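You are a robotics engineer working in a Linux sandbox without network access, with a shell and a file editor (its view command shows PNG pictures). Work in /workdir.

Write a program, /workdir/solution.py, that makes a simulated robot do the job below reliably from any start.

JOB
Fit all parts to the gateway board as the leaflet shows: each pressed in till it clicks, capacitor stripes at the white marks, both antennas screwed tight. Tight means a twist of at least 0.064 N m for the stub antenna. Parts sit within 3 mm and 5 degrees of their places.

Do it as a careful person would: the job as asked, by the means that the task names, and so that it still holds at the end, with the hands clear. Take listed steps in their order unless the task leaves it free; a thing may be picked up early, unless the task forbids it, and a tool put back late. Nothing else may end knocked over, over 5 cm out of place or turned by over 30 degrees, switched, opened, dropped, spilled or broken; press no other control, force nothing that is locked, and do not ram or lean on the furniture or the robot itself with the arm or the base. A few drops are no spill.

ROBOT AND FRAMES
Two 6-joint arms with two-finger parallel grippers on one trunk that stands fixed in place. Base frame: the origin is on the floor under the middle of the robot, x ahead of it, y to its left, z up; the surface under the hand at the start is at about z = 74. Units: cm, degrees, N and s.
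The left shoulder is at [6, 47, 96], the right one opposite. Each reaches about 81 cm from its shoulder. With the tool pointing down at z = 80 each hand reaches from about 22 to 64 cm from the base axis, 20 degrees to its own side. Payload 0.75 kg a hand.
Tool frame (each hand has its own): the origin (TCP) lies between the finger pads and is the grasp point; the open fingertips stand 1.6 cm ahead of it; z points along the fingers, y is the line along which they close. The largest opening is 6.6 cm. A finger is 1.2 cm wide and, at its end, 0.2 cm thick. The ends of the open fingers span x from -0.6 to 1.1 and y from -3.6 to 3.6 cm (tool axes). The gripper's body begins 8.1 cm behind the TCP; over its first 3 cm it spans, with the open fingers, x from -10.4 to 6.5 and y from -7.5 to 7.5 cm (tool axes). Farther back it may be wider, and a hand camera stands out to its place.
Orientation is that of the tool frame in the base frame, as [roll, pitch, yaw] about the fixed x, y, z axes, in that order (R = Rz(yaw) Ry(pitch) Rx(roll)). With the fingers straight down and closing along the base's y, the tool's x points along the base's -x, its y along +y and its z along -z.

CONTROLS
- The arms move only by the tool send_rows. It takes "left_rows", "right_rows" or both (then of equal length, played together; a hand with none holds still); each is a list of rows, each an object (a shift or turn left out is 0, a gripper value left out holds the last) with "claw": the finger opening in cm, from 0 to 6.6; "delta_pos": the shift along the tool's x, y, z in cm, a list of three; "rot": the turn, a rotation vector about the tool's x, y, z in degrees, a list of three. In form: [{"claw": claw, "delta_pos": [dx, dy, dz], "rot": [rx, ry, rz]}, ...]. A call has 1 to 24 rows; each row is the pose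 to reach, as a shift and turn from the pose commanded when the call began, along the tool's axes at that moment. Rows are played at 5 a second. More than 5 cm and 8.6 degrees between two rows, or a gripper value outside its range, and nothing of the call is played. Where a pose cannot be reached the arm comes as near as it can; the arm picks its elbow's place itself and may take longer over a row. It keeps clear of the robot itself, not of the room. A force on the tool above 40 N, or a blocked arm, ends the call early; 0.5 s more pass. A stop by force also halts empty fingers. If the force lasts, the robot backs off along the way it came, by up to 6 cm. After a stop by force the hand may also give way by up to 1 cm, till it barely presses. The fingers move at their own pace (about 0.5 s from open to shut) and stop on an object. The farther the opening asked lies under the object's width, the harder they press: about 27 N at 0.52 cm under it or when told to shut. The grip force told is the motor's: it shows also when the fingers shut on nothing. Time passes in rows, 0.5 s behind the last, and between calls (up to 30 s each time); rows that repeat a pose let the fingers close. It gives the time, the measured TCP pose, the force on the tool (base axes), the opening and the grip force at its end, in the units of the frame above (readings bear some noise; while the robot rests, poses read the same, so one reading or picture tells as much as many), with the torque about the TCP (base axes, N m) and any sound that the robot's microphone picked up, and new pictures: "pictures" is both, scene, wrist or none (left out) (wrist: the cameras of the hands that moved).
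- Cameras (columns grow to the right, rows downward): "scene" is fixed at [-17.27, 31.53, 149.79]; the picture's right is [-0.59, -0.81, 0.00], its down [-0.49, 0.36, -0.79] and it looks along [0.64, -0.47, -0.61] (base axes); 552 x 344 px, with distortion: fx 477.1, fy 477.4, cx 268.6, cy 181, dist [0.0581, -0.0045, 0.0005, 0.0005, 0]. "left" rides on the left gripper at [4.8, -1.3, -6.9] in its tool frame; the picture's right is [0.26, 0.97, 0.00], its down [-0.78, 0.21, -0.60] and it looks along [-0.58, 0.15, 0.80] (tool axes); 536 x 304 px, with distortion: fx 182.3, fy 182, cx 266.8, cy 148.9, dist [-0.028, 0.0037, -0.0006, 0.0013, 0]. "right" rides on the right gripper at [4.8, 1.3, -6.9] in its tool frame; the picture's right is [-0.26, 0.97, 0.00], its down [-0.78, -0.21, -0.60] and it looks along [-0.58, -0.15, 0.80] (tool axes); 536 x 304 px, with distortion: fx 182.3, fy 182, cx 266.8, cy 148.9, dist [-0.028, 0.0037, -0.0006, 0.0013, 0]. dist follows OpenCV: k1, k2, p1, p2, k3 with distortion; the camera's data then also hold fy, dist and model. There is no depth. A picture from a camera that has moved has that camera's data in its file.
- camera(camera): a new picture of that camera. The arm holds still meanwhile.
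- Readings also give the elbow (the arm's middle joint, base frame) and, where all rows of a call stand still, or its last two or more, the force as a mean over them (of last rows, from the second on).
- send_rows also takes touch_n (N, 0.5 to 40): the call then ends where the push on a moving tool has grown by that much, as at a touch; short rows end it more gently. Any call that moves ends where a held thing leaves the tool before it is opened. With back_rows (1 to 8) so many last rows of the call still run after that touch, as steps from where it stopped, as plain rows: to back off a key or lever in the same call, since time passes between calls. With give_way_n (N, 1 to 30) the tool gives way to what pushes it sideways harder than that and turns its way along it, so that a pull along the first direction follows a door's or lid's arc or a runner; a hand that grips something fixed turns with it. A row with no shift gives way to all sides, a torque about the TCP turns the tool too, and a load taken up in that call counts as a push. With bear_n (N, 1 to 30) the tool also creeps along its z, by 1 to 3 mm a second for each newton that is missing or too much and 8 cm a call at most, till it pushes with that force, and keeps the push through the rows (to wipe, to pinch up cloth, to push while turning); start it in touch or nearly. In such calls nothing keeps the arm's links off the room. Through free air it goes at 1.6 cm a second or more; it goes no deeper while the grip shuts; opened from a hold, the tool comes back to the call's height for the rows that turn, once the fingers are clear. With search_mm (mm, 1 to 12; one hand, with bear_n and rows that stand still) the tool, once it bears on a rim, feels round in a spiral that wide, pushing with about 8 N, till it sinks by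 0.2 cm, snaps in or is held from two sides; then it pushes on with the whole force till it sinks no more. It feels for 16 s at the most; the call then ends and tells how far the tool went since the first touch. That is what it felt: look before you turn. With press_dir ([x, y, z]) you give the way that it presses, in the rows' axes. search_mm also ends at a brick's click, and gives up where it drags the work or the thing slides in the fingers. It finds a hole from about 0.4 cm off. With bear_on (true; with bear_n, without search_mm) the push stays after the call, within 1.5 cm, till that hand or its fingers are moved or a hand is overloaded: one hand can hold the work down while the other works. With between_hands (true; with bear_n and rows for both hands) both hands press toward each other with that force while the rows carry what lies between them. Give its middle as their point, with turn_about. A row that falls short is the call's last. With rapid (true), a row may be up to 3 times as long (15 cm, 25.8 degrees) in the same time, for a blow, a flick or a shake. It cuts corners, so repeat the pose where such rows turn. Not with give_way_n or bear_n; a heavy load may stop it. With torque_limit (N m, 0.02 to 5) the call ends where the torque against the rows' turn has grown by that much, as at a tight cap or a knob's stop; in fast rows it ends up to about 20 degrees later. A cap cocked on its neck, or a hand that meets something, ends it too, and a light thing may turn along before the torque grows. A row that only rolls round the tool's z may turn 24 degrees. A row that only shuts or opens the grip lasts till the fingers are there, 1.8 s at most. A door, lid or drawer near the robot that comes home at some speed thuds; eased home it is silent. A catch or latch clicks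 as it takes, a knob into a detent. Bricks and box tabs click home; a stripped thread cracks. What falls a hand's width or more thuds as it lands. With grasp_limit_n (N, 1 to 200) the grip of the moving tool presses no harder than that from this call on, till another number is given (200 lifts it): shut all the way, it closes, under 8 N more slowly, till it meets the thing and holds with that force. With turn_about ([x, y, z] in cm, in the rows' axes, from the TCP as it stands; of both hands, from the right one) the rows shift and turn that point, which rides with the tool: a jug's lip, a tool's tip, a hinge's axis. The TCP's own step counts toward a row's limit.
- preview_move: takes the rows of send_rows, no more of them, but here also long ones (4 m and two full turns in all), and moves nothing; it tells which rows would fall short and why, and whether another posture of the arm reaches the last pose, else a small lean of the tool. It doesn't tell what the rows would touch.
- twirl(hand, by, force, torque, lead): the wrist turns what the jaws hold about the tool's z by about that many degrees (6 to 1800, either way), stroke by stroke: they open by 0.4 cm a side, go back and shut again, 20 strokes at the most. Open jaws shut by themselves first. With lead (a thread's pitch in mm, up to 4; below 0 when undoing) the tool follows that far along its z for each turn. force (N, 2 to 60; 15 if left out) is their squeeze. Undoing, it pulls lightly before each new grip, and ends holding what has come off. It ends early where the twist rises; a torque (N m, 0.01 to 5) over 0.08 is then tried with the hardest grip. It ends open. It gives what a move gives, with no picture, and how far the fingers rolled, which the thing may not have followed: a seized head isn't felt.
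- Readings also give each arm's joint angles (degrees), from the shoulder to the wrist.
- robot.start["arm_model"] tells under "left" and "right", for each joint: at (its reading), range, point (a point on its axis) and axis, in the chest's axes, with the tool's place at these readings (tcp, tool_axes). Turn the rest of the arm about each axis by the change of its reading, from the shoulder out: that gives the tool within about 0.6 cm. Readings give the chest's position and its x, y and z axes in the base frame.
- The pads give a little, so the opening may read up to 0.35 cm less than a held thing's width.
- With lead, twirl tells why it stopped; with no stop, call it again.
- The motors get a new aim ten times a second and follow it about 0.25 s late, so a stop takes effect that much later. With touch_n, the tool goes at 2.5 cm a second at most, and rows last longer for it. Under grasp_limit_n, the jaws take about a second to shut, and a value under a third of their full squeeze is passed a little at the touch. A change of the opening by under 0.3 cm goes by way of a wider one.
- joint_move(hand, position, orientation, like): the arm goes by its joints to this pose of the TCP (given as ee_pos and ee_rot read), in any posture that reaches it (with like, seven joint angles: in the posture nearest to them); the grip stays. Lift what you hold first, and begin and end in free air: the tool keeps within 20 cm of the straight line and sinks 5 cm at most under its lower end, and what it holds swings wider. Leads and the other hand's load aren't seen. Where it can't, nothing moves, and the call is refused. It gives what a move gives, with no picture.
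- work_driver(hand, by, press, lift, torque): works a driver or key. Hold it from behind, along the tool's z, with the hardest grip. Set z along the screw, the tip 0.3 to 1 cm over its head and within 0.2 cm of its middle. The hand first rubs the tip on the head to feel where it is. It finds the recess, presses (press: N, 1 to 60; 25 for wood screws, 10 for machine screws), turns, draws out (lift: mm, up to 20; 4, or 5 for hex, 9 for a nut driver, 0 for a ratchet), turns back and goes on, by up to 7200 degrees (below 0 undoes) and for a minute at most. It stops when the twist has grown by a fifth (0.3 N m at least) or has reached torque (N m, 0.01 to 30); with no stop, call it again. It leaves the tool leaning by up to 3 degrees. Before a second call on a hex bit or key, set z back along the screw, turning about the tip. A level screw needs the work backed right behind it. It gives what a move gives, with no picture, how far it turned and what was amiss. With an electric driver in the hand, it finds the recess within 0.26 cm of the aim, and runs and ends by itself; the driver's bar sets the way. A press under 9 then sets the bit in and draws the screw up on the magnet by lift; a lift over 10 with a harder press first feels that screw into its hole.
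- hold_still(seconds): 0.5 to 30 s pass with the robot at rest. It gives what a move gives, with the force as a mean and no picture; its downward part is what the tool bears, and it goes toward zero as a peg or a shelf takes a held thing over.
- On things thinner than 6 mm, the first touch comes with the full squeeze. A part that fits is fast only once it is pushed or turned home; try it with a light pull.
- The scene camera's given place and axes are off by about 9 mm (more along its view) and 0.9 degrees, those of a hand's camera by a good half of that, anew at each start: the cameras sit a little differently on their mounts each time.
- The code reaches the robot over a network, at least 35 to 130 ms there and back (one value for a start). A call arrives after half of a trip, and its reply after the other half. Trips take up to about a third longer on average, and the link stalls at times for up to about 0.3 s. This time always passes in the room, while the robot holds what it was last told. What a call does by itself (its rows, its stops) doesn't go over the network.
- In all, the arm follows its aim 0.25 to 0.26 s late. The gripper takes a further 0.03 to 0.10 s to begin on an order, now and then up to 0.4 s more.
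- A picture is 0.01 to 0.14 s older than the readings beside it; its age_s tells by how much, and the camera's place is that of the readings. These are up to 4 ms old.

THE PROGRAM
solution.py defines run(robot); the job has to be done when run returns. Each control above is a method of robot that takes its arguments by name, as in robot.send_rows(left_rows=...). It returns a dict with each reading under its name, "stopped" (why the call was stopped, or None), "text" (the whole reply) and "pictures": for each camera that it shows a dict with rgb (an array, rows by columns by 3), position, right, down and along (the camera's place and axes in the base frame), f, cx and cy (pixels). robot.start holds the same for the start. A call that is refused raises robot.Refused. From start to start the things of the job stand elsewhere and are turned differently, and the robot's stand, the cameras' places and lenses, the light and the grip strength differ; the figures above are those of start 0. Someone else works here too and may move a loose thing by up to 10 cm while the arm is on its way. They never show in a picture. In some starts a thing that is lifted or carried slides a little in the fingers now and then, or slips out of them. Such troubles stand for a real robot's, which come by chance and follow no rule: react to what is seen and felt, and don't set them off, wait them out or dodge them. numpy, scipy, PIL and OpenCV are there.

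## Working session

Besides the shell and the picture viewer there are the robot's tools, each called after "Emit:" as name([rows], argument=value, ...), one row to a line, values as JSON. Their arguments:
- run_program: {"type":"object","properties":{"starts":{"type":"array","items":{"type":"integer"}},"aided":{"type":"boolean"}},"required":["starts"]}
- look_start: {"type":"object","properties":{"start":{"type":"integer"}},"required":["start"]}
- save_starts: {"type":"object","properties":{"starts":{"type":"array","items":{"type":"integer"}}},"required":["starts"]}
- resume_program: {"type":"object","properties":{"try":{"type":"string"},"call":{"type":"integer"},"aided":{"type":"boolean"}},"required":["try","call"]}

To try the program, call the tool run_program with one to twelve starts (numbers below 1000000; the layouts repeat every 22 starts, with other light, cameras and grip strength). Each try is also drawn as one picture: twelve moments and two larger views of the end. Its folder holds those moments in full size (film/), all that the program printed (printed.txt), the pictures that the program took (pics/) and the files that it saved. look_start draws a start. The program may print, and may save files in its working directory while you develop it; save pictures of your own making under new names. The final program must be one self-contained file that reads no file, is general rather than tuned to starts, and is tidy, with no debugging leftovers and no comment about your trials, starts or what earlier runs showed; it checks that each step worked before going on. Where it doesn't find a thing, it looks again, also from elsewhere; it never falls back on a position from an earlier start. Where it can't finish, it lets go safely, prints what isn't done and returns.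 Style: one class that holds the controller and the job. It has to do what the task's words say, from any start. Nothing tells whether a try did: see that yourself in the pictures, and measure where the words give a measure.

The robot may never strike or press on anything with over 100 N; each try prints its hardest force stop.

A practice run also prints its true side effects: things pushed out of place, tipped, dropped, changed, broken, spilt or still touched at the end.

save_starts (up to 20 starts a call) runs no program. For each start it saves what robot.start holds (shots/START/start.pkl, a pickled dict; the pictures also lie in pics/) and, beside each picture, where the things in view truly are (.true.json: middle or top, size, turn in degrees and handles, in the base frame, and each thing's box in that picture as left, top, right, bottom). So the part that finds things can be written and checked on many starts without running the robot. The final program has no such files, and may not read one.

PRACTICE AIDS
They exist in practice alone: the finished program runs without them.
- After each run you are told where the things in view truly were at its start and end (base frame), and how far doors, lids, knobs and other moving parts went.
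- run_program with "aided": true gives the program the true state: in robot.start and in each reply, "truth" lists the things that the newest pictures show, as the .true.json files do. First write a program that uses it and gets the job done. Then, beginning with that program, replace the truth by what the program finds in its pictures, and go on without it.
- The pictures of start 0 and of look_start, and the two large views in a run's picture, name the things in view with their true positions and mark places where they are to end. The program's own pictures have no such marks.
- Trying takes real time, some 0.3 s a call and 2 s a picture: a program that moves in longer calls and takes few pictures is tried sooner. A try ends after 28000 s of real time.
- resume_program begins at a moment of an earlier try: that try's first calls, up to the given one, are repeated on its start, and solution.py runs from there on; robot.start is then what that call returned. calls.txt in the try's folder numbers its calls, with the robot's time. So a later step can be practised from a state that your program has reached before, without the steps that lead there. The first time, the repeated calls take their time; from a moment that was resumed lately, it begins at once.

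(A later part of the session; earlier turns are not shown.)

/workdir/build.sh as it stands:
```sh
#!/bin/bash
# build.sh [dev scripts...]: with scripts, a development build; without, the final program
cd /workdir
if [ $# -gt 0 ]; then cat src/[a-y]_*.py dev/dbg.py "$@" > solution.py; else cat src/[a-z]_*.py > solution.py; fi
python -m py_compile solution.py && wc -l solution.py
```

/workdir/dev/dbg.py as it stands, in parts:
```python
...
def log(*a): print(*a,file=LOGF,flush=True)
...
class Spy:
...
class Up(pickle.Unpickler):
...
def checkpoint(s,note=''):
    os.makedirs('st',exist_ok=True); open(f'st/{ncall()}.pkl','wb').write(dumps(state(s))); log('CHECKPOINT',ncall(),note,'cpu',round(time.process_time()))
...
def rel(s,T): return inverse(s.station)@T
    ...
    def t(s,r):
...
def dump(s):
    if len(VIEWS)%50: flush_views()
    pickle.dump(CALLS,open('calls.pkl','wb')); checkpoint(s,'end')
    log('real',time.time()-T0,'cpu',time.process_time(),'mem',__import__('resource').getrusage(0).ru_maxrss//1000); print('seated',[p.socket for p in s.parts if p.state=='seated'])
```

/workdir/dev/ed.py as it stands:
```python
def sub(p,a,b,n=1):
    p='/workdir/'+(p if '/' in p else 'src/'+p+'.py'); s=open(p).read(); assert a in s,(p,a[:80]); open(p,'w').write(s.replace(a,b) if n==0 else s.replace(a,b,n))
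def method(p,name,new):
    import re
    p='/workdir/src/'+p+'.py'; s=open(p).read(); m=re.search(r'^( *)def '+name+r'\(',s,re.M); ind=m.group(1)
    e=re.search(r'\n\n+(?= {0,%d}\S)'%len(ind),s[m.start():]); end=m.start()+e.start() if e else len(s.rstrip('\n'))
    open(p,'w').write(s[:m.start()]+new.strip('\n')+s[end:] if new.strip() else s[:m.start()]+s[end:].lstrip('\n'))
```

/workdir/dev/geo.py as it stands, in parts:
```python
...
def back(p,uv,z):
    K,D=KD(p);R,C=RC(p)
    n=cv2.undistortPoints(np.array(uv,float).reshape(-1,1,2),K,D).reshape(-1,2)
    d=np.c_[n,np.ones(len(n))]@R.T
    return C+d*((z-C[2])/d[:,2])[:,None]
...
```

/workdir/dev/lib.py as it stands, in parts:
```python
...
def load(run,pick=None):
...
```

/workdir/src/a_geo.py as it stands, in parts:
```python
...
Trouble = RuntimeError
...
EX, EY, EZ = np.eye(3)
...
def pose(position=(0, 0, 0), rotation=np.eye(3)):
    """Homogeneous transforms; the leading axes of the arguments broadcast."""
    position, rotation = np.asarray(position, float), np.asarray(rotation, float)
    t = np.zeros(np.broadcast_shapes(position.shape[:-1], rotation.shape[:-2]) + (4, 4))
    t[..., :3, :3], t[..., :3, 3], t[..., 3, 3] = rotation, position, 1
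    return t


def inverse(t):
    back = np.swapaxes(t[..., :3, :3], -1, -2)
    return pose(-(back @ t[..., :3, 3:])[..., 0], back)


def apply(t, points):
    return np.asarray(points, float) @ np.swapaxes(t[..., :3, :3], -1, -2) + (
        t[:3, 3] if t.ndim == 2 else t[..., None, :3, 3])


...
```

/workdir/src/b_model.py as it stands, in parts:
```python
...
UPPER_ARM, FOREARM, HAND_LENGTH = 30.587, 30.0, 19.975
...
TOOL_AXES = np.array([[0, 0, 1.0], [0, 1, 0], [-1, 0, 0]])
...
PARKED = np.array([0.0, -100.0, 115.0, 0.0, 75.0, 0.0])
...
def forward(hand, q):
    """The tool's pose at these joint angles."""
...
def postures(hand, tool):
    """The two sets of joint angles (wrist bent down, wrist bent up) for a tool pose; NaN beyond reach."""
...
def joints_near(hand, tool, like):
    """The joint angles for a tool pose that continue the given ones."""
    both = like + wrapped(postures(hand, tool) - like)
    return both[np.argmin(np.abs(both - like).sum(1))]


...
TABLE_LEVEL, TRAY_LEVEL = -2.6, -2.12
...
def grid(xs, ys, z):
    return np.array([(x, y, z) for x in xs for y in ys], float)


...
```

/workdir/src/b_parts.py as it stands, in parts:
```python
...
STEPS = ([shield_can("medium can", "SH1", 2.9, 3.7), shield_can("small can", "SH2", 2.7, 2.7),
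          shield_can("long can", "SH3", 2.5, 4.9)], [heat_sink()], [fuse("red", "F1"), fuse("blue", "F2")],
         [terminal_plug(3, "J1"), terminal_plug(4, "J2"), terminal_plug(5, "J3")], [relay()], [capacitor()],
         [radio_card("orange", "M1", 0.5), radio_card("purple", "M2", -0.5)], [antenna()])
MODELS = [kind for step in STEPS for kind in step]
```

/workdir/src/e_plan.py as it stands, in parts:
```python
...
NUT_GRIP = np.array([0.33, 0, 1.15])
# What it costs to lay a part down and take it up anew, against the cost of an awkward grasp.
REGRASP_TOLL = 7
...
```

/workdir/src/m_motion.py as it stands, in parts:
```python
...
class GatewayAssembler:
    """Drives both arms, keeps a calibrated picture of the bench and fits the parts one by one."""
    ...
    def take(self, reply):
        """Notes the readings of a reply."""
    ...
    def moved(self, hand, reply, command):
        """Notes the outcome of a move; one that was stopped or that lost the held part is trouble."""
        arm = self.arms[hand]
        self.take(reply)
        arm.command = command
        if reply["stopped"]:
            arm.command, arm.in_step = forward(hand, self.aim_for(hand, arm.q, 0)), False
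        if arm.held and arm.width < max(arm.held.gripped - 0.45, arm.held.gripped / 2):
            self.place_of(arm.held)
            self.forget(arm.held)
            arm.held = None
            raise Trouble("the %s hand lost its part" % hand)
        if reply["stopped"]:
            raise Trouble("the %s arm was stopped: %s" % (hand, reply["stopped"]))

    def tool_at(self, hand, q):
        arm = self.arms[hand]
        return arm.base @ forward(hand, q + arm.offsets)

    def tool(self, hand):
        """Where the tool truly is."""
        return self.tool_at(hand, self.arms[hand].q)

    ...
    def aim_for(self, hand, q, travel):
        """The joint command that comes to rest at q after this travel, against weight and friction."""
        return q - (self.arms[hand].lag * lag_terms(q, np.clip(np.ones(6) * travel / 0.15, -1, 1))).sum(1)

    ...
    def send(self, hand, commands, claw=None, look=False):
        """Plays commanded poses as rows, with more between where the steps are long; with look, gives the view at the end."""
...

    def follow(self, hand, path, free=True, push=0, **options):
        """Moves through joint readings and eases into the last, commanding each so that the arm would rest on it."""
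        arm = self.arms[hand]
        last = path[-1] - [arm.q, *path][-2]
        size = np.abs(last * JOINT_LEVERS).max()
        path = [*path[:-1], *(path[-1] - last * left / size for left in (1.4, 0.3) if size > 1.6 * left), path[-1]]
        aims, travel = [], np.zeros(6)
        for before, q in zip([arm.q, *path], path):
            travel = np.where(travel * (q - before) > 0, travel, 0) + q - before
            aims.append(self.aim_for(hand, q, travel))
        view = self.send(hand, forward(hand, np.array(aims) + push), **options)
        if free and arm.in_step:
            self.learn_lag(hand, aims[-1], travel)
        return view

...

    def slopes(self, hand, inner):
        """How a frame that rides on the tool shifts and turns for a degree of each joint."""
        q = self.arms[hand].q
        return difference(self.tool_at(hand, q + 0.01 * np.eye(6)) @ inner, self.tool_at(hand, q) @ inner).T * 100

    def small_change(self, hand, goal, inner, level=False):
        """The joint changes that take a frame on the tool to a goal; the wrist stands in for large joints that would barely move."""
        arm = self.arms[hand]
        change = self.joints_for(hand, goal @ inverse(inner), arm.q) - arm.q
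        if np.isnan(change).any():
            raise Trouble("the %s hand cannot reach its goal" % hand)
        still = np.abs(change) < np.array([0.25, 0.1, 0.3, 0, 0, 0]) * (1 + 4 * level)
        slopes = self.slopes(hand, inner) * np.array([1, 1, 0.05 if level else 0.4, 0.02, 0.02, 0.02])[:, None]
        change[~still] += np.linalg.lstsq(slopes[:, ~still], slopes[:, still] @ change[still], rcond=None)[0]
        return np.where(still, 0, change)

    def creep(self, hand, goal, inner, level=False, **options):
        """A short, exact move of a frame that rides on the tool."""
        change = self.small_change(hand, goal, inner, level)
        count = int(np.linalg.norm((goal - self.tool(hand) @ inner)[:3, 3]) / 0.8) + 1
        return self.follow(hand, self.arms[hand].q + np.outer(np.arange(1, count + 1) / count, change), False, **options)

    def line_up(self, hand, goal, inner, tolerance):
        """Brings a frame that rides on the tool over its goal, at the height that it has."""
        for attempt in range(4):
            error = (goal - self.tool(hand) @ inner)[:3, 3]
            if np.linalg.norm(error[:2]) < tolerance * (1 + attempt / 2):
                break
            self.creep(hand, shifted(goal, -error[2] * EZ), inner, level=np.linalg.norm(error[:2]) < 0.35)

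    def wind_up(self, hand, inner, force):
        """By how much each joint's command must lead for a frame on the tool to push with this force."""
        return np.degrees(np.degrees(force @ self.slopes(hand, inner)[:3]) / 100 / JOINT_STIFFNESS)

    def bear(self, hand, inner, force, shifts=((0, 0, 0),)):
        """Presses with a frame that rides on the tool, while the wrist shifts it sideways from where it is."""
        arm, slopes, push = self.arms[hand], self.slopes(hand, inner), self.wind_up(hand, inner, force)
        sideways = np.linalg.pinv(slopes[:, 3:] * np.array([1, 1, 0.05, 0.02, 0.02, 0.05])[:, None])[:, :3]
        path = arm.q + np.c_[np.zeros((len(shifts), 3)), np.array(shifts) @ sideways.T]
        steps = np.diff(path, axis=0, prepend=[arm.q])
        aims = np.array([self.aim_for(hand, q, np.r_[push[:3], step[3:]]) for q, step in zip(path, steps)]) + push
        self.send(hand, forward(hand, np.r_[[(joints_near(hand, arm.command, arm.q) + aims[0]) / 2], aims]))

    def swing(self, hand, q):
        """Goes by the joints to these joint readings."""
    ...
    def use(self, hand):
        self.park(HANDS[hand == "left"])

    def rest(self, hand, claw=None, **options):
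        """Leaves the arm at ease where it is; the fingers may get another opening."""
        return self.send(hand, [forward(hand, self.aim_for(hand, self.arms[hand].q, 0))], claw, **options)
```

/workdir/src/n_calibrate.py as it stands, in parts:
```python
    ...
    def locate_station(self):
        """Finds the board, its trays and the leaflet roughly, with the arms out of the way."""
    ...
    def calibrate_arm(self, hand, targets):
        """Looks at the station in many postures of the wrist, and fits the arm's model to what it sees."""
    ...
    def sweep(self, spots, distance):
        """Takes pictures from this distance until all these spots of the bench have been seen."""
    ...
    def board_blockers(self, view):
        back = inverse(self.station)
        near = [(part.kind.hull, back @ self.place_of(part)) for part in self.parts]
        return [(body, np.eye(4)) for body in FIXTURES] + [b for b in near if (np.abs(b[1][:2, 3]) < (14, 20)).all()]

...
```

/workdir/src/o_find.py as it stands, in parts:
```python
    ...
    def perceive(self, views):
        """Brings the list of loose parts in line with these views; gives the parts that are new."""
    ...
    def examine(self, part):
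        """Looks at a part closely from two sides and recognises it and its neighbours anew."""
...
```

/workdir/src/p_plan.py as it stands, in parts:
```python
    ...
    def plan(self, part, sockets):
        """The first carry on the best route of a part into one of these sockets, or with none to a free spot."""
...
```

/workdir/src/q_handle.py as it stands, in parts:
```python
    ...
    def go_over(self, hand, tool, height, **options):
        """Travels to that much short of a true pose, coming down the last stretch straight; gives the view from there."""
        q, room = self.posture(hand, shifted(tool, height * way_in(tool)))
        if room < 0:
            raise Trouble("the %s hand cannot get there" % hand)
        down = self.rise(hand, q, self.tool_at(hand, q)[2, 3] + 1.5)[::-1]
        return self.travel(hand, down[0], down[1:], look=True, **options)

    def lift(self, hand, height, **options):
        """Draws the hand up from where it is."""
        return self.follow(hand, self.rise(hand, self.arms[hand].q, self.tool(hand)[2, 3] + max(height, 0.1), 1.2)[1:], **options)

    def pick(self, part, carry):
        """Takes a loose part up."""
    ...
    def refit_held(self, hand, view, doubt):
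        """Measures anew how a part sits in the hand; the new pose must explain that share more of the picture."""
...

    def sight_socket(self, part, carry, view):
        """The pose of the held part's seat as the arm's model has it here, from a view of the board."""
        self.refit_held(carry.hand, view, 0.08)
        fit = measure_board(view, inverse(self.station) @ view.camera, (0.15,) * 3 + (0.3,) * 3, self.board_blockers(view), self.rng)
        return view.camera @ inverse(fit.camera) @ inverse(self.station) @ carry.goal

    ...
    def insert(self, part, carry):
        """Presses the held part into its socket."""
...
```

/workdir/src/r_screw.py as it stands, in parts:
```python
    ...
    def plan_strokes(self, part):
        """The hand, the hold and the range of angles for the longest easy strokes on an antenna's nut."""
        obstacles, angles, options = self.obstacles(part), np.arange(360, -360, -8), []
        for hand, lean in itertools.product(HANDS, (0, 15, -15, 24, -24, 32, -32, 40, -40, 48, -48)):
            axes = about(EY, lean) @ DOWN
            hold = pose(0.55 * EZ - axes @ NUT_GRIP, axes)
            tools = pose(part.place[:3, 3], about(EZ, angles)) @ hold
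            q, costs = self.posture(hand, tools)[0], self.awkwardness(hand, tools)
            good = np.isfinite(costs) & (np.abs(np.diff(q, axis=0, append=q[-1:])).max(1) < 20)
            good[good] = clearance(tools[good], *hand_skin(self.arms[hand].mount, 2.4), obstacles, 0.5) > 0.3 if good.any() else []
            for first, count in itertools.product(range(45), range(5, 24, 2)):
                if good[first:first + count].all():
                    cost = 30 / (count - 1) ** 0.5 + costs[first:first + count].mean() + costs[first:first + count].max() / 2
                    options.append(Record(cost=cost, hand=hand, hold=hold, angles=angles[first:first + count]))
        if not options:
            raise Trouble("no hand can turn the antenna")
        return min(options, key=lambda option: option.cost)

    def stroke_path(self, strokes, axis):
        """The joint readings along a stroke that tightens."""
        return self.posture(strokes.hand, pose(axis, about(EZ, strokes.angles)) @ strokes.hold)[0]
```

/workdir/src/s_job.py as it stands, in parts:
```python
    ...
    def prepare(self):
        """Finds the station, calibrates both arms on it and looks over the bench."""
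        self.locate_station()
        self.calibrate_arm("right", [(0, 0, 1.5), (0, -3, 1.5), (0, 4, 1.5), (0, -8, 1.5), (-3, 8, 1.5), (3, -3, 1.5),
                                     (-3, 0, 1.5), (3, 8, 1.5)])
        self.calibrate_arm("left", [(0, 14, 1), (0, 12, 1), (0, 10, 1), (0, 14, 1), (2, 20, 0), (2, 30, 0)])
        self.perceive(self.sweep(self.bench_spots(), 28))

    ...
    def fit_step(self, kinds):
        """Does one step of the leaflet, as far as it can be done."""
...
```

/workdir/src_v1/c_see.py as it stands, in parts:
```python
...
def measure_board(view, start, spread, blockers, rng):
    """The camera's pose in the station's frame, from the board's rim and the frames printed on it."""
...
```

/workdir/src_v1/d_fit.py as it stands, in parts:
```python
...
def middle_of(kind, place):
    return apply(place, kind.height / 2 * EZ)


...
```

```bash
cd /workdir; cat >> src/r_screw.py <<'E'
    def stroke(self, strokes, axis):
        """Grips the nut, turns it under a light push and goes back open."""
        hand, arm, nut = strokes.hand, self.arms[strokes.hand], inverse(strokes.hold)
        path = self.stroke_path(strokes, axis)
        start = self.tool_at(hand, path[0]) @ nut
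        self.creep(hand, start, nut)
        self.line_up(hand, start, nut, 0.1)
        self.rest(hand, 0)
        if abs(arm.width - 1.3) > 0.25:
            self.rest(hand, STROKE_OPENING)
            raise Trouble("the antenna's nut is not between the fingers")
        self.follow(hand, path[1:], False, force=(nut, -3 * EZ))
        self.rest(hand, STROKE_OPENING)
        self.follow(hand, self.stroke_path(strokes, axis + 0.3 * EZ)[-2::-1])

    def tighten(self, part):
        """Screws down an antenna that stands on its jack."""
        strokes = self.plan_strokes(part)
        hand, nut = strokes.hand, inverse(strokes.hold)
        self.use(hand)
        self.rest(hand, STROKE_OPENING)
        view = self.go_over(hand, self.tool_at(hand, self.stroke_path(strokes, part.place[:3, 3])[0]), 1.5)
        axis = (self.board_shift(view) @ part.place)[:3, 3]
        for _ in range(int(STROKE_TURNS * 360 / np.ptp(strokes.angles)) + 1):
            self.stroke(strokes, axis)
        self.lift(hand, 6.5)

E
python - <<'E'
import sys; sys.path.insert(0,'dev')
from ed import *
sub('e_plan','''# What it costs to lay''','''STROKE_OPENING = 2.4
STROKE_TURNS = 6
# What it costs to lay''')
sub('r_screw','self.arms[hand].mount, 2.4)','self.arms[hand].mount, STROKE_OPENING)')
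method('q_handle','sight_socket','''
    def board_shift(self, view):
        """The transform from where the board is to where the arm's model has it in the posture of this view."""
        fit = measure_board(view, inverse(self.station) @ view.camera, (0.15,) * 3 + (0.3,) * 3, self.board_blockers(view), self.rng)
        return view.camera @ inverse(fit.camera) @ inverse(self.station)

    def sight_socket(self, part, carry, view):
        """The pose of the held part's seat as the arm's model has it here, from a view of the board."""
        self.refit_held(carry.hand, view, 0.08)
        return self.board_shift(view) @ carry.goal
''')
sub('m_motion','def follow(self, hand, path, free=True, push=0, **options):','def follow(self, hand, path, free=True, force=None, **options):')
sub('m_motion','''aims.append(self.aim_for(hand, q, travel))
        view = self.send(hand, forward(hand, np.array(aims) + push), **options)''','''aims.append(self.aim_for(hand, q, travel) + (self.wind_up(hand, q, *force) if force else 0))
        view = self.send(hand, forward(hand, np.array(aims)), **options)''')
sub('m_motion','''    def slopes(self, hand, inner):
        """How a frame that rides on the tool shifts and turns for a degree of each joint."""
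        q = self.arms[hand].q
''','''    def slopes(self, hand, q, inner):
        """How a frame that rides on the tool shifts and turns for a degree of each joint."""
''')
sub('m_motion','slopes = self.slopes(hand, inner) *','slopes = self.slopes(hand, arm.q, inner) *')
sub('m_motion','def wind_up(self, hand, inner, force):','def wind_up(self, hand, q, inner, force):')
sub('m_motion','force @ self.slopes(hand, inner)[:3]','force @ self.slopes(hand, q, inner)[:3]')
sub('m_motion','''        arm, slopes, push = self.arms[hand], self.slopes(hand, inner), self.wind_up(hand, inner, force)
''','''        arm = self.arms[hand]
        slopes, push = self.slopes(hand, arm.q, inner), self.wind_up(hand, arm.q, inner, force)
''')
E
grep -n "push=" src/*.py
cat > dev/x9.py <<'E'
def quick(s):
    s.locate_station()
    s.calibrate_arm("right", [(0, 0, 1.5), (0, -3, 1.5), (0, 4, 1.5), (0, -8, 1.5), (-3, 8, 1.5), (3, -3, 1.5),(-3, 0, 1.5), (3, 8, 1.5)])
def blind(s):
    p=s.robot.start['pictures']['scene']; w=np.array(p['position'])+7*np.array(p['along'])
    T=pose(w+HAND_LENGTH*EX,TOOL_AXES); q=postures('left',T)[0]; q[3:]=0,-45,0
    try:
        s.swing('left',q); s.take(s.robot.camera(camera='scene')); s.take(s.robot.camera(camera='left')); log('blind',len(s.reply['truth']))
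        s.swing('left',PARKED)
    except Exception as e: log('blind',e,q)
def ant(s):
    return [(np.round(apply(inverse(s.station),t.get('middle') or t.get('top')),2),{k:v for k,v in t.items() if k not in('box','name','boxes','middle','size')}) for t in s.reply.get('truth') or [] if 'anten' in t['name']][:2]
def antenna_test(s,limit):
    h='right'; a=s.arms[h]; K=MODELS[-1]
    quick(s); blind(s)
    s.perceive(s.sweep(apply(s.station,grid((-8,-4,0),(-39,-35,-31),-1)),22))
    c=apply(s.station,(-4.4,-34.85,TRAY_LEVEL))
    s.parts=[p for p in s.parts if np.linalg.norm((middle_of(p.kind,p.place)-c)[:2])>2.5]
    p=Record(kind=K,place=pose(c),flat=True,match=1,state='loose',examined=False); s.parts.append(p)
    vp=s.viewpoint; s.viewpoint=lambda hands,*x:vp(['right'],*x)
    s.examine(p); p=[p for p in s.parts if p.kind is K][0]
    checkpoint(s)
    cy=s.plan(p,['ANT2']); s.pick(p,cy); s.insert(p,cy); checkpoint(s,'on jack')
    st=s.plan_strokes(p); log('strokes',st.hand,st.angles[[0,-1]],st.hold[:3,2]); nut=inverse(st.hold)
    s.rest(h,STROKE_OPENING)
    view=s.go_over(h,s.tool_at(h,s.stroke_path(st,p.place[:3,3])[0]),1.5); axis=(s.board_shift(view)@p.place)[:3,3]
    sr=s.robot.send_rows
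    for i in range(14):
        path=s.stroke_path(st,axis); start=s.tool_at(h,path[0])@nut
        s.creep(h,start,nut); s.line_up(h,start,nut,.1); s.rest(h,0); t0=s.reply['right_ft_torque']; z0=rel(s,s.tool(h)@nut)[:3,3]; w=a.width
        tq=[]
        try:
            if limit: s.robot.send_rows=lambda **k:sr(torque_limit=limit,**k)
            for piece in np.array_split(path[1:],3):
                s.follow(h,piece,False,force=(nut,-3*EZ),look=True); tq.append((s.reply['right_ft_torque'][2],round((joints_near(h,a.command,a.q)-a.q)[5],2),round(a.force[2])))
        except Trouble as e: log('STOP',e,s.reply['right_ft_torque']); a.in_step=True
        s.robot.send_rows=sr
        log('STROKE',i,'w',w,'z',z0,rel(s,s.tool(h)@nut)[:3,3],tq,ant(s),s.sounds)
        s.rest(h,STROKE_OPENING); back=s.stroke_path(st,axis+.3*EZ); k=np.abs(back-a.q).sum(1).argmin(); s.follow(h,back[:max(k,1)][::-1])
    s.lift(h,6.5,look=True)
def run(robot):
    s=GatewayAssembler(Spy(robot)); n=int(os.getcwd().split('start')[-1])
    try:
        if n in(1,9): antenna_test(s,0 if n==1 else 0.06)
        else:
            LIMIT[0]=1100; s.prepare()
            for step in (STEPS[2:-1]+STEPS[:2])[{0:0,2:1,3:2,4:3}[n]:]: s.fit_step(step)
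    except Exception: log(traceback.format_exc())
    dump(s)
E
./build.sh dev/x9.py
```

```text
2295 solution.py
```

Emit:
run_program(starts=[1,9,0,2,3,4], aided=true)

```text
start 1: the program ran to its end; ended at 323 s after 149 calls; force stops 0; side effects: none; picture: runs/018_start1/film.png
truly, at the start (base frame, cm): medium shield can middle [49.6, 20.3, 74.6], turned -151.0 degrees; small shield can middle [44.0, -75.7, 75.0], turned 128.0 degrees; long shield can middle [60.8, 3.9, 74.9], turned 37.0 degrees; heat sink middle [67.7, -52.5, 75.0], turned -16.0 degrees; heat sink middle [49.5, 3.3, 75.5], turned -75.0 degrees; blade fuse middle [30.9, -31.5, 74.2], turned 113.0 degrees; blade fuse middle [35.8, -38.5, 74.2], turned -142.0 degrees; three-way terminal plug middle [33.3, -64.0, 75.2], turned -55.0 degrees; four-way terminal plug middle [55.7, 18.9, 75.2], turned -78.0 degrees; five-way terminal plug middle [63.0, -42.1, 75.2], turned -118.0 degrees; plug-in relay middle [53.7, -3.9, 76.2], turned 158.0 degrees; plug-in relay middle [46.7, -47.5, 75.2], turned 90.0 degrees; plug-in relay middle [62.1, -6.4, 75.7], turned -148.0 degrees; capacitor middle [51.3, -52.6, 76.2], turned 26.0 degrees; capacitor middle [30.6, -51.6, 75.1], turned 127.0 degrees; radio card middle [50.7, -59.5, 75.1], turned -103.0 degrees
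truly, at the end (base frame, cm): medium shield can middle [49.6, 20.3, 74.6], turned -151.0 degrees; small shield can middle [44.0, -75.7, 75.0], turned 128.0 degrees; long shield can middle [60.8, 3.9, 74.9], turned 37.0 degrees; heat sink middle [49.5, 3.3, 75.5], turned -75.0 degrees; blade fuse middle [30.9, -31.5, 74.2], turned 113.0 degrees; blade fuse middle [35.8, -38.5, 74.2], turned -142.0 degrees; four-way terminal plug middle [55.7, 18.9, 75.2], turned -78.0 degrees; plug-in relay middle [53.7, -3.9, 76.2], turned 158.0 degrees; plug-in relay middle [46.7, -47.5, 75.2], turned 90.0 degrees; plug-in relay middle [62.1, -6.4, 75.7], turned -148.0 degrees; capacitor middle [51.3, -52.6, 76.2], turned 26.0 degrees; capacitor middle [30.6, -51.6, 75.1], turned 127.0 degrees; radio card middle [50.7, -59.5, 75.1], turned -103.0 degrees; radio card middle [26.7, 1.4, 74.6], turned -70.0 degrees; stub antenna middle [43.5, -8.7, 77.4], turned -90.0 degrees; stub antenna middle [54.0, -42.0, 79.9], turned -113.0 degrees
  r = _umath_linalg.det(a, signature=signature)
seated ['ANT2']

start 9: the program ran to its end; ended at 127 s after 55 calls; force stops 0; side effects: gate antenna is still touched; picture: runs/018_start9/film.png
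truly, at the start (base frame, cm): medium shield can middle [34.1, 17.4, 74.6], turned 127.0 degrees; small shield can middle [29.5, -60.9, 74.6], turned 38.0 degrees; long shield can middle [64.3, -24.9, 74.6], turned 66.0 degrees; heat sink middle [65.0, -37.6, 75.0], turned 2.0 degrees; heat sink middle [52.7, 18.6, 75.5], turned 87.0 degrees; blade fuse middle [62.1, -17.7, 74.2], turned -81.0 degrees; blade fuse middle [25.9, -17.7, 74.2], turned -78.0 degrees; three-way terminal plug middle [33.8, -25.0, 75.2], turned 34.0 degrees; four-way terminal plug middle [52.3, -1.8, 75.7], turned -30.0 degrees; five-way terminal plug middle [30.9, -42.7, 75.2], turned 28.0 degrees; plug-in relay middle [37.2, -1.1, 75.2], turned -67.0 degrees; plug-in relay middle [75.4, -48.0, 75.7], turned 8.0 degrees; plug-in relay middle [33.8, -1.8, 75.7], turned -79.0 degrees; capacitor middle [58.8, -40.6, 75.1], turned 166.0 degrees; capacitor middle [27.9, -29.7, 75.1], turned 62.0 degrees; radio card middle [52.8, -55.8, 75.1], turned -123.0 degrees
truly, at the end (base frame, cm): medium shield can middle [34.1, 17.4, 74.6], turned 127.0 degrees; small shield can middle [29.5, -60.9, 74.6], turned 38.0 degrees; long shield can middle [64.3, -24.9, 74.6], turned 66.0 degrees; heat sink middle [65.0, -37.6, 75.0], turned 2.0 degrees; heat sink middle [52.7, 18.6, 75.5], turned 87.0 degrees; blade fuse middle [62.1, -17.7, 74.2], turned -81.0 degrees; blade fuse middle [25.9, -17.7, 74.2], turned -78.0 degrees; three-way terminal plug middle [33.8, -25.0, 75.2], turned 34.0 degrees; four-way terminal plug middle [52.3, -1.8, 75.7], turned -30.0 degrees; five-way terminal plug middle [30.9, -42.7, 75.2], turned 28.0 degrees; plug-in relay middle [37.2, -1.1, 75.2], turned -67.0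 degrees; plug-in relay middle [75.4, -48.0, 75.7], turned 8.0 degrees; plug-in relay middle [33.8, -1.8, 75.7], turned -79.0 degrees; capacitor middle [27.9, -29.7, 75.1], turned 62.0 degrees; radio card middle [52.8, -55.8, 75.1], turned -123.0 degrees; radio card middle [33.6, -18.7, 74.6], turned 180.0 degrees
seated ['ANT2']

start 0: the program ran to its end; ended at 1108 s after 413 calls; force stops 0; side effects: none; picture: runs/018_start0/film.png
truly, at the start (base frame, cm): medium shield can middle [53.1, 21.1, 74.9], turned 135.0 degrees; small shield can middle [39.7, -47.1, 74.6], turned 29.0 degrees; long shield can middle [44.9, 11.1, 75.0], turned -87.0 degrees; heat sink middle [61.7, -70.5, 75.4], turned -7.0 degrees; heat sink middle [27.8, -9.3, 75.0], turned -2.0 degrees; blade fuse middle [55.2, -55.4, 74.7], turned -122.0 degrees; blade fuse middle [57.4, -8.4, 74.6], turned -84.0 degrees; three-way terminal plug middle [66.3, -35.7, 75.2], turned 34.0 degrees; four-way terminal plug middle [68.8, -16.6, 75.2], turned -12.0 degrees; five-way terminal plug middle [46.3, -75.4, 75.2], turned 38.0 degrees; plug-in relay middle [34.9, 0.2, 75.7], turned 88.0 degrees; plug-in relay middle [29.4, -61.6, 75.7], turned 65.0 degrees; plug-in relay middle [33.6, -20.5, 75.7], turned 96.0 degrees; capacitor middle [66.4, -48.9, 75.1], turned -135.0 degrees; capacitor middle [33.8, -40.4, 75.1], turned -65.0 degrees; radio card middle [65.9, -59.2, 74.8], turned 134.0 degrees
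truly, at the end (base frame, cm): medium shield can middle [53.1, 21.1, 74.9], turned 135.0 degrees; small shield can middle [39.7, -47.1, 74.6], turned 29.0 degrees; long shield can middle [44.9, 11.1, 75.0], turned -87.0 degrees; heat sink middle [61.7, -70.5, 75.4], turned -7.0 degrees; heat sink middle [27.8, -9.3, 75.0], turned -2.0 degrees; blade fuse middle [47.4, -26.6, 77.8], turned -90.0 degrees; blade fuse middle [57.4, -8.4, 74.6], turned -84.0 degrees; three-way terminal plug middle [46.9, -13.5, 77.9], turned -90.0 degrees; four-way terminal plug middle [68.8, -16.6, 75.2], turned -12.0 degrees; five-way terminal plug middle [46.9, -22.3, 77.9], turned -90.0 degrees; plug-in relay middle [47.3, -32.0, 78.5], turned 90.0 degrees; plug-in relay middle [29.4, -61.6, 75.7], turned 65.0 degrees; plug-in relay middle [33.6, -20.5, 75.7], turned 96.0 degrees; capacitor middle [66.4, -48.9, 75.1], turned -135.0 degrees; capacitor middle [33.8, -40.4, 75.1], turned -65.0 degrees; radio card middle [65.9, -59.2, 74.8], turned 134.0 degrees
seated ['F1', 'J1', 'J3', 'K1']

start 2: the program ran to its end; ended at 1125 s after 486 calls; force stops 0; side effects: none; picture: runs/018_start2/film.png
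truly, at the start (base frame, cm): medium shield can middle [36.1, 17.8, 74.6], turned -134.0 degrees; small shield can middle [46.8, -54.0, 75.1], turned 144.0 degrees; long shield can middle [27.5, 2.3, 74.6], turned -160.0 degrees; heat sink middle [34.5, -59.7, 75.0], turned 116.0 degrees; heat sink middle [61.9, -13.0, 75.0], turned 52.0 degrees; blade fuse middle [60.6, -38.3, 74.2], turned 34.0 degrees; blade fuse middle [52.1, -13.4, 74.6], turned -59.0 degrees; three-way terminal plug middle [33.6, -27.6, 75.2], turned -117.0 degrees; four-way terminal plug middle [50.8, -2.2, 75.7], turned 89.0 degrees; five-way terminal plug middle [66.3, -66.8, 75.2], turned -57.0 degrees; plug-in relay middle [51.0, 18.7, 75.7], turned 62.0 degrees; plug-in relay middle [29.8, -76.5, 75.7], turned 0.0 degrees; plug-in relay middle [44.7, 11.0, 76.3], turned 179.0 degrees; capacitor middle [57.2, -61.6, 75.6], turned -26.0 degrees; capacitor middle [51.4, -53.3, 75.6], turned -14.0 degrees; radio card middle [51.1, -47.4, 75.3], turned 80.0 degrees
truly, at the end (base frame, cm): medium shield can middle [36.1, 17.8, 74.6], turned -134.0 degrees; small shield can middle [46.8, -54.0, 75.1], turned 144.0 degrees; long shield can middle [27.5, 2.3, 74.6], turned -160.0 degrees; heat sink middle [34.5, -59.7, 75.0], turned 116.0 degrees; heat sink middle [61.9, -13.0, 75.0], turned 52.0 degrees; blade fuse middle [60.6, -38.3, 74.2], turned 34.0 degrees; blade fuse middle [55.2, -13.1, 74.2], turned 92.0 degrees; three-way terminal plug middle [41.9, -18.5, 77.9], turned -89.0 degrees; four-way terminal plug middle [41.9, -22.6, 77.9], turned -89.0 degrees; five-way terminal plug middle [41.9, -27.3, 77.9], turned -90.0 degrees; plug-in relay middle [42.4, -39.6, 78.5], turned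 90.0 degrees; plug-in relay middle [42.4, -37.0, 78.5], turned -90.0 degrees; plug-in relay middle [42.4, -42.2, 78.5], turned 90.0 degrees; capacitor middle [32.1, -31.2, 75.1], turned -160.0 degrees; capacitor middle [28.9, -13.2, 75.1], turned -176.0 degrees; radio card middle [51.1, -47.4, 75.3], turned 80.0 degrees
seated ['J1', 'J3', 'J2', 'K1', 'K2', 'K3']

start 3: the program ran to its end; ended at 1100 s after 407 calls; force stops 0; side effects: none; picture: runs/018_start3/film.png
truly, at the start (base frame, cm): medium shield can middle [51.9, 5.4, 75.1], turned 94.0 degrees; small shield can middle [60.4, -38.8, 74.9], turned -29.0 degrees; long shield can middle [66.0, -17.8, 74.6], turned -95.0 degrees; heat sink middle [36.0, -70.0, 75.0], turned -5.0 degrees; heat sink middle [34.2, 23.5, 75.0], turned -5.0 degrees; blade fuse middle [32.0, -23.7, 74.2], turned -51.0 degrees; blade fuse middle [49.0, 26.6, 74.2], turned -78.0 degrees; three-way terminal plug middle [52.8, -44.1, 75.7], turned 15.0 degrees; four-way terminal plug middle [61.8, 7.3, 74.7], turned 88.0 degrees; five-way terminal plug middle [40.5, -58.2, 75.7], turned 162.0 degrees; plug-in relay middle [48.4, 13.6, 76.2], turned -74.0 degrees; plug-in relay middle [29.5, -47.3, 75.7], turned -22.0 degrees; plug-in relay middle [31.4, -11.1, 75.7], turned -131.0 degrees; capacitor middle [72.4, -38.0, 75.1], turned -68.0 degrees; capacitor middle [57.3, -39.6, 75.7], turned -29.0 degrees; radio card middle [46.0, -49.5, 75.1], turned -125.0 degrees
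truly, at the end (base frame, cm): medium shield can middle [51.9, 5.4, 75.1], turned 94.0 degrees; small shield can middle [60.5, -38.8, 74.9], turned -28.0 degrees; long shield can middle [66.0, -17.8, 74.6], turned -95.0 degrees; heat sink middle [36.0, -70.0, 75.0], turned -5.0 degrees; heat sink middle [34.2, 23.5, 75.0], turned -5.0 degrees; blade fuse middle [32.0, -23.7, 74.2], turned -51.0 degrees; blade fuse middle [49.0, 26.6, 74.2], turned -78.0 degrees; three-way terminal plug middle [52.8, -44.1, 75.7], turned 15.0 degrees; four-way terminal plug middle [61.8, 7.3, 74.7], turned 88.0 degrees; five-way terminal plug middle [40.5, -58.2, 75.7], turned 162.0 degrees; plug-in relay middle [42.5, -32.2, 78.6], turned -90.0 degrees; plug-in relay middle [42.4, -27.0, 78.5], turned 90.0 degrees; plug-in relay middle [42.4, -29.6, 78.5], turned -90.0 degrees; capacitor middle [79.7, -37.8, 75.1], turned -124.0 degrees; capacitor middle [48.0, -8.0, 77.9], turned -90.0 degrees; radio card middle [32.7, -31.3, 74.6], turned -169.0 degrees
seated ['K1', 'K2', 'K3', 'C1']

start 4: the program ran to its end; ended at 1113 s after 523 calls; force stops 0; side effects: none; picture: runs/018_start4/film.png
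truly, at the start (base frame, cm): medium shield can middle [39.2, 14.5, 74.6], turned -100.0 degrees; small shield can middle [59.4, -71.0, 75.1], turned 154.0 degrees; long shield can middle [68.3, -41.8, 74.6], turned 142.0 degrees; heat sink middle [30.4, -54.4, 75.0], turned 57.0 degrees; heat sink middle [59.6, 16.9, 75.3], turned 85.0 degrees; blade fuse middle [75.4, -52.5, 74.2], turned -115.0 degrees; blade fuse middle [50.4, 5.2, 74.7], turned 151.0 degrees; three-way terminal plug middle [57.9, -60.6, 75.7], turned -63.0 degrees; four-way terminal plug middle [51.0, 11.3, 75.7], turned -104.0 degrees; five-way terminal plug middle [74.5, -45.2, 75.2], turned -43.0 degrees; plug-in relay middle [34.3, -19.8, 75.7], turned 170.0 degrees; plug-in relay middle [56.5, -50.3, 76.2], turned -45.0 degrees; plug-in relay middle [37.5, -33.5, 75.7], turned -165.0 degrees; capacitor middle [61.4, -51.3, 76.5], turned -94.0 degrees; capacitor middle [53.0, -46.9, 75.1], turned 92.0 degrees; radio card middle [37.8, -63.1, 74.6], turned -25.0 degrees
truly, at the end (base frame, cm): medium shield can middle [39.2, 14.5, 74.6], turned -100.0 degrees; small shield can middle [59.4, -71.0, 75.1], turned 154.0 degrees; long shield can middle [68.3, -41.8, 74.6], turned 142.0 degrees; heat sink middle [30.4, -54.4, 75.0], turned 57.0 degrees; heat sink middle [59.6, 16.9, 75.3], turned 85.0 degrees; blade fuse middle [75.4, -52.5, 74.2], turned -115.0 degrees; blade fuse middle [50.4, 5.2, 74.7], turned 151.0 degrees; three-way terminal plug middle [57.9, -60.6, 75.7], turned -63.0 degrees; four-way terminal plug middle [51.0, 11.3, 75.7], turned -104.0 degrees; five-way terminal plug middle [74.5, -45.2, 75.2], turned -43.0 degrees; plug-in relay middle [34.3, -19.8, 75.7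], turned 170.0 degrees; plug-in relay middle [56.5, -50.3, 76.2], turned -45.0 degrees; plug-in relay middle [37.5, -33.5, 75.7], turned -165.0 degrees; capacitor middle [53.0, -18.1, 77.8], turned -90.0 degrees; capacitor middle [21.0, -30.7, 75.1], turned -6.0 degrees; radio card middle [27.7, -31.1, 74.6], turned -50.0 degrees
seated ['C1']
```

```bash
cd /workdir; for s in 1 9; do echo == $s; grep -v '^  #' runs/018_start$s/log.txt | cut -c1-420 | tail -42; done
```

```text
== 1
blind SVD did not converge [-82.69    nan    nan   0.   -45.     0.  ]
PERCEIVE relay [ 46.8 -47.5  74.8] up[-0.  1.  0.] m0.85; orange radio card [ 50.8 -59.8  75. ] up[-1.  0. -0.] m1.09; 3-way plug [ 32.9 -64.5  74.7] up[ 1.  0. -0.] m1.10; antenna [ 43.3 -65.8  75.9] up[ 0.57 -0.49  0.65] m0.84 lean; small can [ 44.  -75.6  75.3] up[0.13 0.13 0.98] m1.09 lean (3.1s)
PERCEIVE antenna [ 43.5 -65.2  77.4] up[ 0. -0.  1.] m0.66 ex; heat sink [ 67.5 -52.8  74.9] up[-0.  0.  1.] m0.64 (1.7s)
CHECKPOINT 17  cpu 12
PLAN antenna [ 43.5 -65.2  77.4] up[ 0. -0.  1.] m0.66 ex -> right ANT2 more0 slant 0>0 w1.13+1.4 tip[0.12 0.   1.7 ] y[0. 1. 0.] camup -0.0>0.0 (2.7s)
REFIT (np.float64(0.69), np.float64(0.89), array([ 0.01,  0.  , -0.03,  0.6 , -1.36, -0.01])) taken
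REFIT (np.float64(0.25), np.float64(0.26), array([-0.04,  0.01,  0.  ,  0.33,  0.73, -0.01])) 
SIGHT_SOCKET seat [  5.93 -11.93   0.51] fix [ 0.   -0.03  0.01 -0.07  0.04 -0.07] part-seat [-0.11  0.33  1.93 -0.1   0.31  0.39] (0.2s)
REFIT (np.float64(0.2), np.float64(0.29), array([ 0.04,  0.02, -0.01,  0.58, -0.9 ,  0.03])) taken
SIGHT_SOCKET seat [  5.95 -11.93   0.56] fix [ 0.02 -0.03  0.06 -0.18  0.05 -0.02] part-seat [ 0.2   0.31  1.14  0.69 -1.    0.29] (0.1s)
FEEL_IN antenna True off [ 0.07  0.01  0.27 -0.08  0.12  0.02] depth 0.70 (0.0s)
PRESS_HOME antenna True off [ 0.06 -0.01  0.01 -0.08  0.02 -0.08] (0.0s)
CHECKPOINT 37 on jack cpu 16
strokes right [160 -16] [ 0.  0. -1.]
STROKE 0 w 1.29 z [  5.79 -11.92   0.72] [  6.16 -12.07   0.66] [(0.12, np.float64(0.41), 7), (0.1, np.float64(0.05), 6), (0.12, np.float64(0.07), 2)] [] []
STROKE 1 w 1.29 z [  5.82 -11.97   0.7 ] [  6.12 -12.07   0.64] [(0.12, np.float64(0.46), 6), (0.05, np.float64(0.39), 6), (0.12, np.float64(0.41), 0)] [] []
STROKE 2 w 1.28 z [  5.83 -11.98   0.47] [  6.1  -12.05   0.42] [(0.11, np.float64(0.38), 4), (0.07, np.float64(0.35), 2), (0.08, np.float64(0.29), 0)] [] []
STROKE 3 w 1.28 z [  5.8  -11.93   0.59] [  6.08 -12.05   0.53] [(0.1, np.float64(0.32), 4), (0.1, np.float64(0.44), 5), (0.09, np.float64(0.42), 0)] [] []
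STROKE 4 w 1.22 z [  5.93 -11.96   0.63] [  6.02 -11.98   0.56] [(0.13, np.float64(0.17), 7), (0.14, np.float64(0.53), 4), (0.12, np.float64(0.42), 1)] [] []
STROKE 5 w 1.23 z [  5.87 -12.     0.31] [  6.08 -12.05   0.44] [(0.12, np.float64(0.42), 1), (0.13, np.float64(0.43), 2), (0.11, np.float64(0.48), 1)] [] []
STROKE 6 w 1.21 z [  5.92 -11.98   0.5 ] [  5.97 -12.03   0.41] [(0.08, np.float64(0.3), 6), (0.32, np.float64(0.69), 4), (0.31, np.float64(0.92), 1)] [] []
STROKE 7 w 1.28 z [  5.89 -11.98   0.58] [  5.89 -11.99   0.43] [(0.08, np.float64(0.1), 5), (0.45, np.float64(0.92), 5), (0.27, np.float64(0.36), 2)] [] []
STROKE 8 w 1.27 z [  5.88 -11.98   0.68] [  5.96 -12.01   0.48] [(0.17, np.float64(0.81), 4), (0.35, np.float64(1.4), 6), (0.38, np.float64(0.69), 1)] [] []
STROKE 9 w 1.29 z [  5.97 -11.97   0.68] [  5.91 -11.99   0.48] [(0.22, np.float64(0.8), 6), (0.3, np.float64(0.32), 5), (0.38, np.float64(1.2), 1)] [] []
STROKE 10 w 1.27 z [  5.83 -11.97   0.54] [  7.43 -12.49   1.45] [(0.12, np.float64(0.22), 3), (0.22, np.float64(0.68), 1), (-0.02, np.float64(0.2), 0)] [] []
STROKE 11 w 1.3 z [  5.79 -11.95   0.77] [  6.   -12.05   0.51] [(0.1, np.float64(0.22), 6), (0.4, np.float64(0.98), 6), (0.34, np.float64(1.0), 2)] [] []
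STROKE 12 w 1.28 z [  5.78 -11.95   0.67] [  7.27 -12.4    1.02] [(0.14, np.float64(0.42), 5), (0.19, np.float64(0.6), 0), (-0.02, np.float64(0.21), -1)] [] []
STROKE 13 w 1.29 z [  5.95 -12.     0.54] [  5.94 -11.99   0.41] [(0.09, np.float64(0.16), 5), (0.33, np.float64(0.57), 4), (0.25, np.float64(0.57), 2)] [] []
CHECKPOINT 149 end cpu 20
real 536.9849305152893 cpu 20.322289726 mem 154
== 9
blind 'left_ee_rot' [ 43.92 -90.15 131.04   0.   -45.     0.  ]
PERCEIVE orange radio card [ 52.1 -56.5  75. ] up[-1. -0. -0.] m1.00; 5-way plug [ 30.4 -43.1  75.2] up[ 0. -0.  1.] m1.07; small can [ 28.9 -61.1  74.6] up[-0.  0.  1.] m1.32; antenna [ 42.  -61.1  76.4] up[-0.24  0.72  0.65] m0.66 lean (2.0s)
PERCEIVE antenna [ 42.8 -60.5  77.3] up[-0.01 -0.    1.  ] m0.65 ex; capacitor [ 58.1 -41.6  75.1] up[ 0.53 -0.85  0.  ] m0.34; capacitor [ 27.5 -29.9  75.1] up[-0.97  0.25 -0.  ] m0.69; heat sink [ 64.9 -38.3  75. ] up[-0.  0.  1.] m0.60; relay [ 76.  -48.5  75.7] up[-0. -0.  1.] m0.85; long can [ 64.4 -25.3  74.6] up[0.   0.01 1.  ] m0.81 (2.6s)
CHECKPOINT 24  cpu 12
PLAN antenna [ 42.8 -60.5  77.3] up[-0.01 -0.    1.  ] m0.65 ex -> right ANT2 more0 slant 0>0 w1.13+1.4 tip[0.12 0.   1.7 ] y[0. 1. 0.] camup 0.0>0.0 (2.6s)
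REFIT (np.float64(0.33), np.float64(0.6), array([-0.02, -0.09,  0.05,  0.04, -1.22,  0.03])) taken
REFIT (np.float64(0.24), np.float64(0.32), array([-0.04, -0.01,  0.  ,  0.19, -0.56, -0.  ])) taken
SIGHT_SOCKET seat [  6.02 -11.81   0.51] fix [ 0.09  0.09  0.01  0.06 -0.23  0.09] part-seat [-0.25  0.18  1.89  0.15 -0.34  0.3 ] (0.1s)
REFIT (np.float64(0.25), np.float64(0.26), array([-0.01,  0.01, -0.  ,  0.39, -0.26,  0.02])) 
SIGHT_SOCKET seat [  6.06 -11.83   0.5 ] fix [ 0.13  0.07 -0.    0.1  -0.24  0.09] part-seat [-0.06  0.03  1.03 -0.38 -0.01  0.11] (0.1s)
FEEL_IN antenna True off [-0.39 -0.07  0.34 -1.98  0.15  1.05] depth 0.70 (0.1s)
PRESS_HOME antenna True off [-0.1  -0.24 -0.01 -1.99 -0.44  0.88] (0.0s)
CHECKPOINT 47 on jack cpu 15
strokes right [168  -8] [ 0.  0. -1.]
Traceback (most recent call last):
  File "solution.py", line 2290, in run
    if n in(1,9): antenna_test(s,0 if n==1 else 0.06)
                  ~~~~~~~~~~~~^^^^^^^^^^^^^^^^^^^^^^^
  File "solution.py", line 2284, in antenna_test
    log('STROKE',i,'w',w,'z',z0,rel(s,s.tool(h)@nut)[:3,3],tq,ant(s),s.sounds)
                                                              ~~~^^^
  File "solution.py", line 2258, in ant
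    return [(np.round(apply(inverse(s.station),t.get('middle') or t.get('top')),2),{k:v for k,v in t.items() if k not in('box','name','boxes','middle','size')}) for t in s.reply.get('truth') or [] if 'anten' in t['name']][:2]
                      ~~~~~^^^^^^^^^^^^^^^^^^^^^^^^^^^^^^^^^^^^^^^^^^^^^^^^^^^^
  File "solution.py", line 66, in apply
    return np.asarray(points, float) @ np.swapaxes(t[..., :3, :3], -1, -2) + (
           ~~~~~~~~~~~~~~~~~~~~~~~~~~^~~~~~~~~~~~~~~~~~~~~~~~~~~~~~~~~~~~~
ValueError: matmul: Input operand 0 does not have enough dimensions (has 0, gufunc core with signature (n?,k),(k,m?)->(n?,m?) requires 1)

CHECKPOINT 55 end cpu 16
real 172.3164083957672 cpu 15.975321361 mem 146
```

```bash
cd /workdir; grep '^  #' runs/018_start9/log.txt | cut -c1-260 | tail -22; python - <<'E'
import pickle
c=pickle.load(open('runs/018_start9/views00.pkl','rb'))
print([t for t in c[-1]['truth'] if 'anten' in t['name']])
E
```

```text
  #34 t85.1 travel/go_over r* [  5.78 -11.63   2.4 ] rv [ 0.  -0.   0.4] F [-2. -1.  2.] w 1.08 22.8  
  #35 t86.5 creep/insert r* [  6.   -11.8    1.53] rv [-0.3 -0.3  0.2] F [-11.  -1.   2.] w 1.08 23.1  
  #36 t87.4 creep/line_up r* [  6.01 -11.8    1.53] rv [-0.3 -0.3  0.2] F [-9. -1. -0.] w 1.08 22.4  
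  #37 t88.4 creep/feel_in r* [  6.15 -11.74   1.26] rv [-0.2 -0.6  0.2] F [-8. -1. 10.] w 1.08 22.7  
  #38 t89.5 bear/feel_in r* [  6.17 -11.76   1.25] rv [-0.5 -0.7  0.4] F [6. 0. 9.] w 1.08 22.9  
  #39 t92.3 bear/feel_in r* [  5.96 -11.8    1.22] rv [-0.9 -0.2  0.6] F [-2.  0.  9.] w 1.08 23.3  
  #40 t95.1 bear/feel_in r* [  5.95 -11.78   1.19] rv [-1.  -0.3  0.8] F [-0.  1. 10.] w 1.08 22.9  
  #41 t98.0 bear/feel_in r* [  5.75 -11.79   1.  ] rv [-1.4 -0.   1. ] F [ 3.  1. 16.] w 1.1 23.0  
  #42 t100.8 bear/feel_in r* [  5.66 -11.91   0.84] rv [-1.9 -0.1  1.1] F [-4.  0.  9.] w 1.1 22.8  
  #43 t101.6 creep/press_home r* [  5.83 -11.94   0.67] rv [-1.9 -0.4  1.2] F [-0. -0.  4.] w 1.1 23.1  
  #44 t102.6 bear/press_home r* [  5.97 -12.07   0.47] rv [-1.9 -0.7  1.1] F [6. 0. 7.] w 1.11 22.8  
  #45 t103.4 rest/press_home r* [  5.96 -12.08   0.49] rv [-1.9 -0.7  1. ] F [ 0.  0. -0.] w 1.11 23.2  
  #46 t104.8 rest/let_go r [  6.44 -11.85   3.63] z [-0.02 -0.04 -1.  ] F [-1. -0. -1.] w 2.5 0.1  
  #47 t106.2 lift/let_go r [  6.29 -11.85   7.02] z [-0.03 -0.04 -1.  ] F [ 1.  0. -5.] w 2.5 0.0  
  #48 t107.8 rest/antenna_test r [  6.27 -11.85   7.07] z [-0.03 -0.04 -1.  ] F [ 2.  0. -1.] w 2.37 0.0  
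  #49 t111.5 travel/go_over r [  5.84 -11.64  11.27] z [-0.01 -0.02 -1.  ] F [13.  3. -2.] w 2.37 0.1  
  #50 t114.9 travel/go_over r [  5.44 -11.74   3.73] z [-0.  0. -1.] F [2. 1. 4.] w 2.37 0.0  
  #51 t116.2 creep/antenna_test r [  5.58 -11.84   2.15] z [ 0. -0. -1.] F [-4. -1.  2.] w 2.37 0.0  
  #52 t117.5 rest/antenna_test r [  5.6  -11.85   2.12] z [ 0.   -0.01 -1.  ] F [7. 1. 0.] w 1.23 23.1  
  #53 t121.0 antenna_test/run r [  5.9  -11.54   2.1 ] z [ 0. -0. -1.] F [-2. -0.  4.] w 1.23 22.6 {'torque_limit': 0.06} 
  #54 t124.5 antenna_test/run r [  6.31 -11.61   2.07] z [ 0.01 -0.   -1.  ] F [-4. -1.  3.] w 1.23 23.1 {'torque_limit': 0.06} 
  #55 t127.2 antenna_test/run r [  6.45 -12.     2.09] z [ 0.01  0.   -1.  ] F [ 3.  1. -1.] w 1.23 23.2 {'torque_limit': 0.06} 
[{'name': 'stub antenna', 'centre': [43.5, -3.7, 77.4], 'size': [1.4, 1.4, 5.8], 'yaw': -90.0, 'tilt': 0, 'foot_top_z': [74.5, 80.3]}, {'name': 'stub antenna', 'centre': [54.0, -37.0, 80.1], 'size': [1.4, 1.4, 5.8], 'yaw': 108.0, 'tilt': 0, 'foot_top_z': [77.2, 83.0]}]
```

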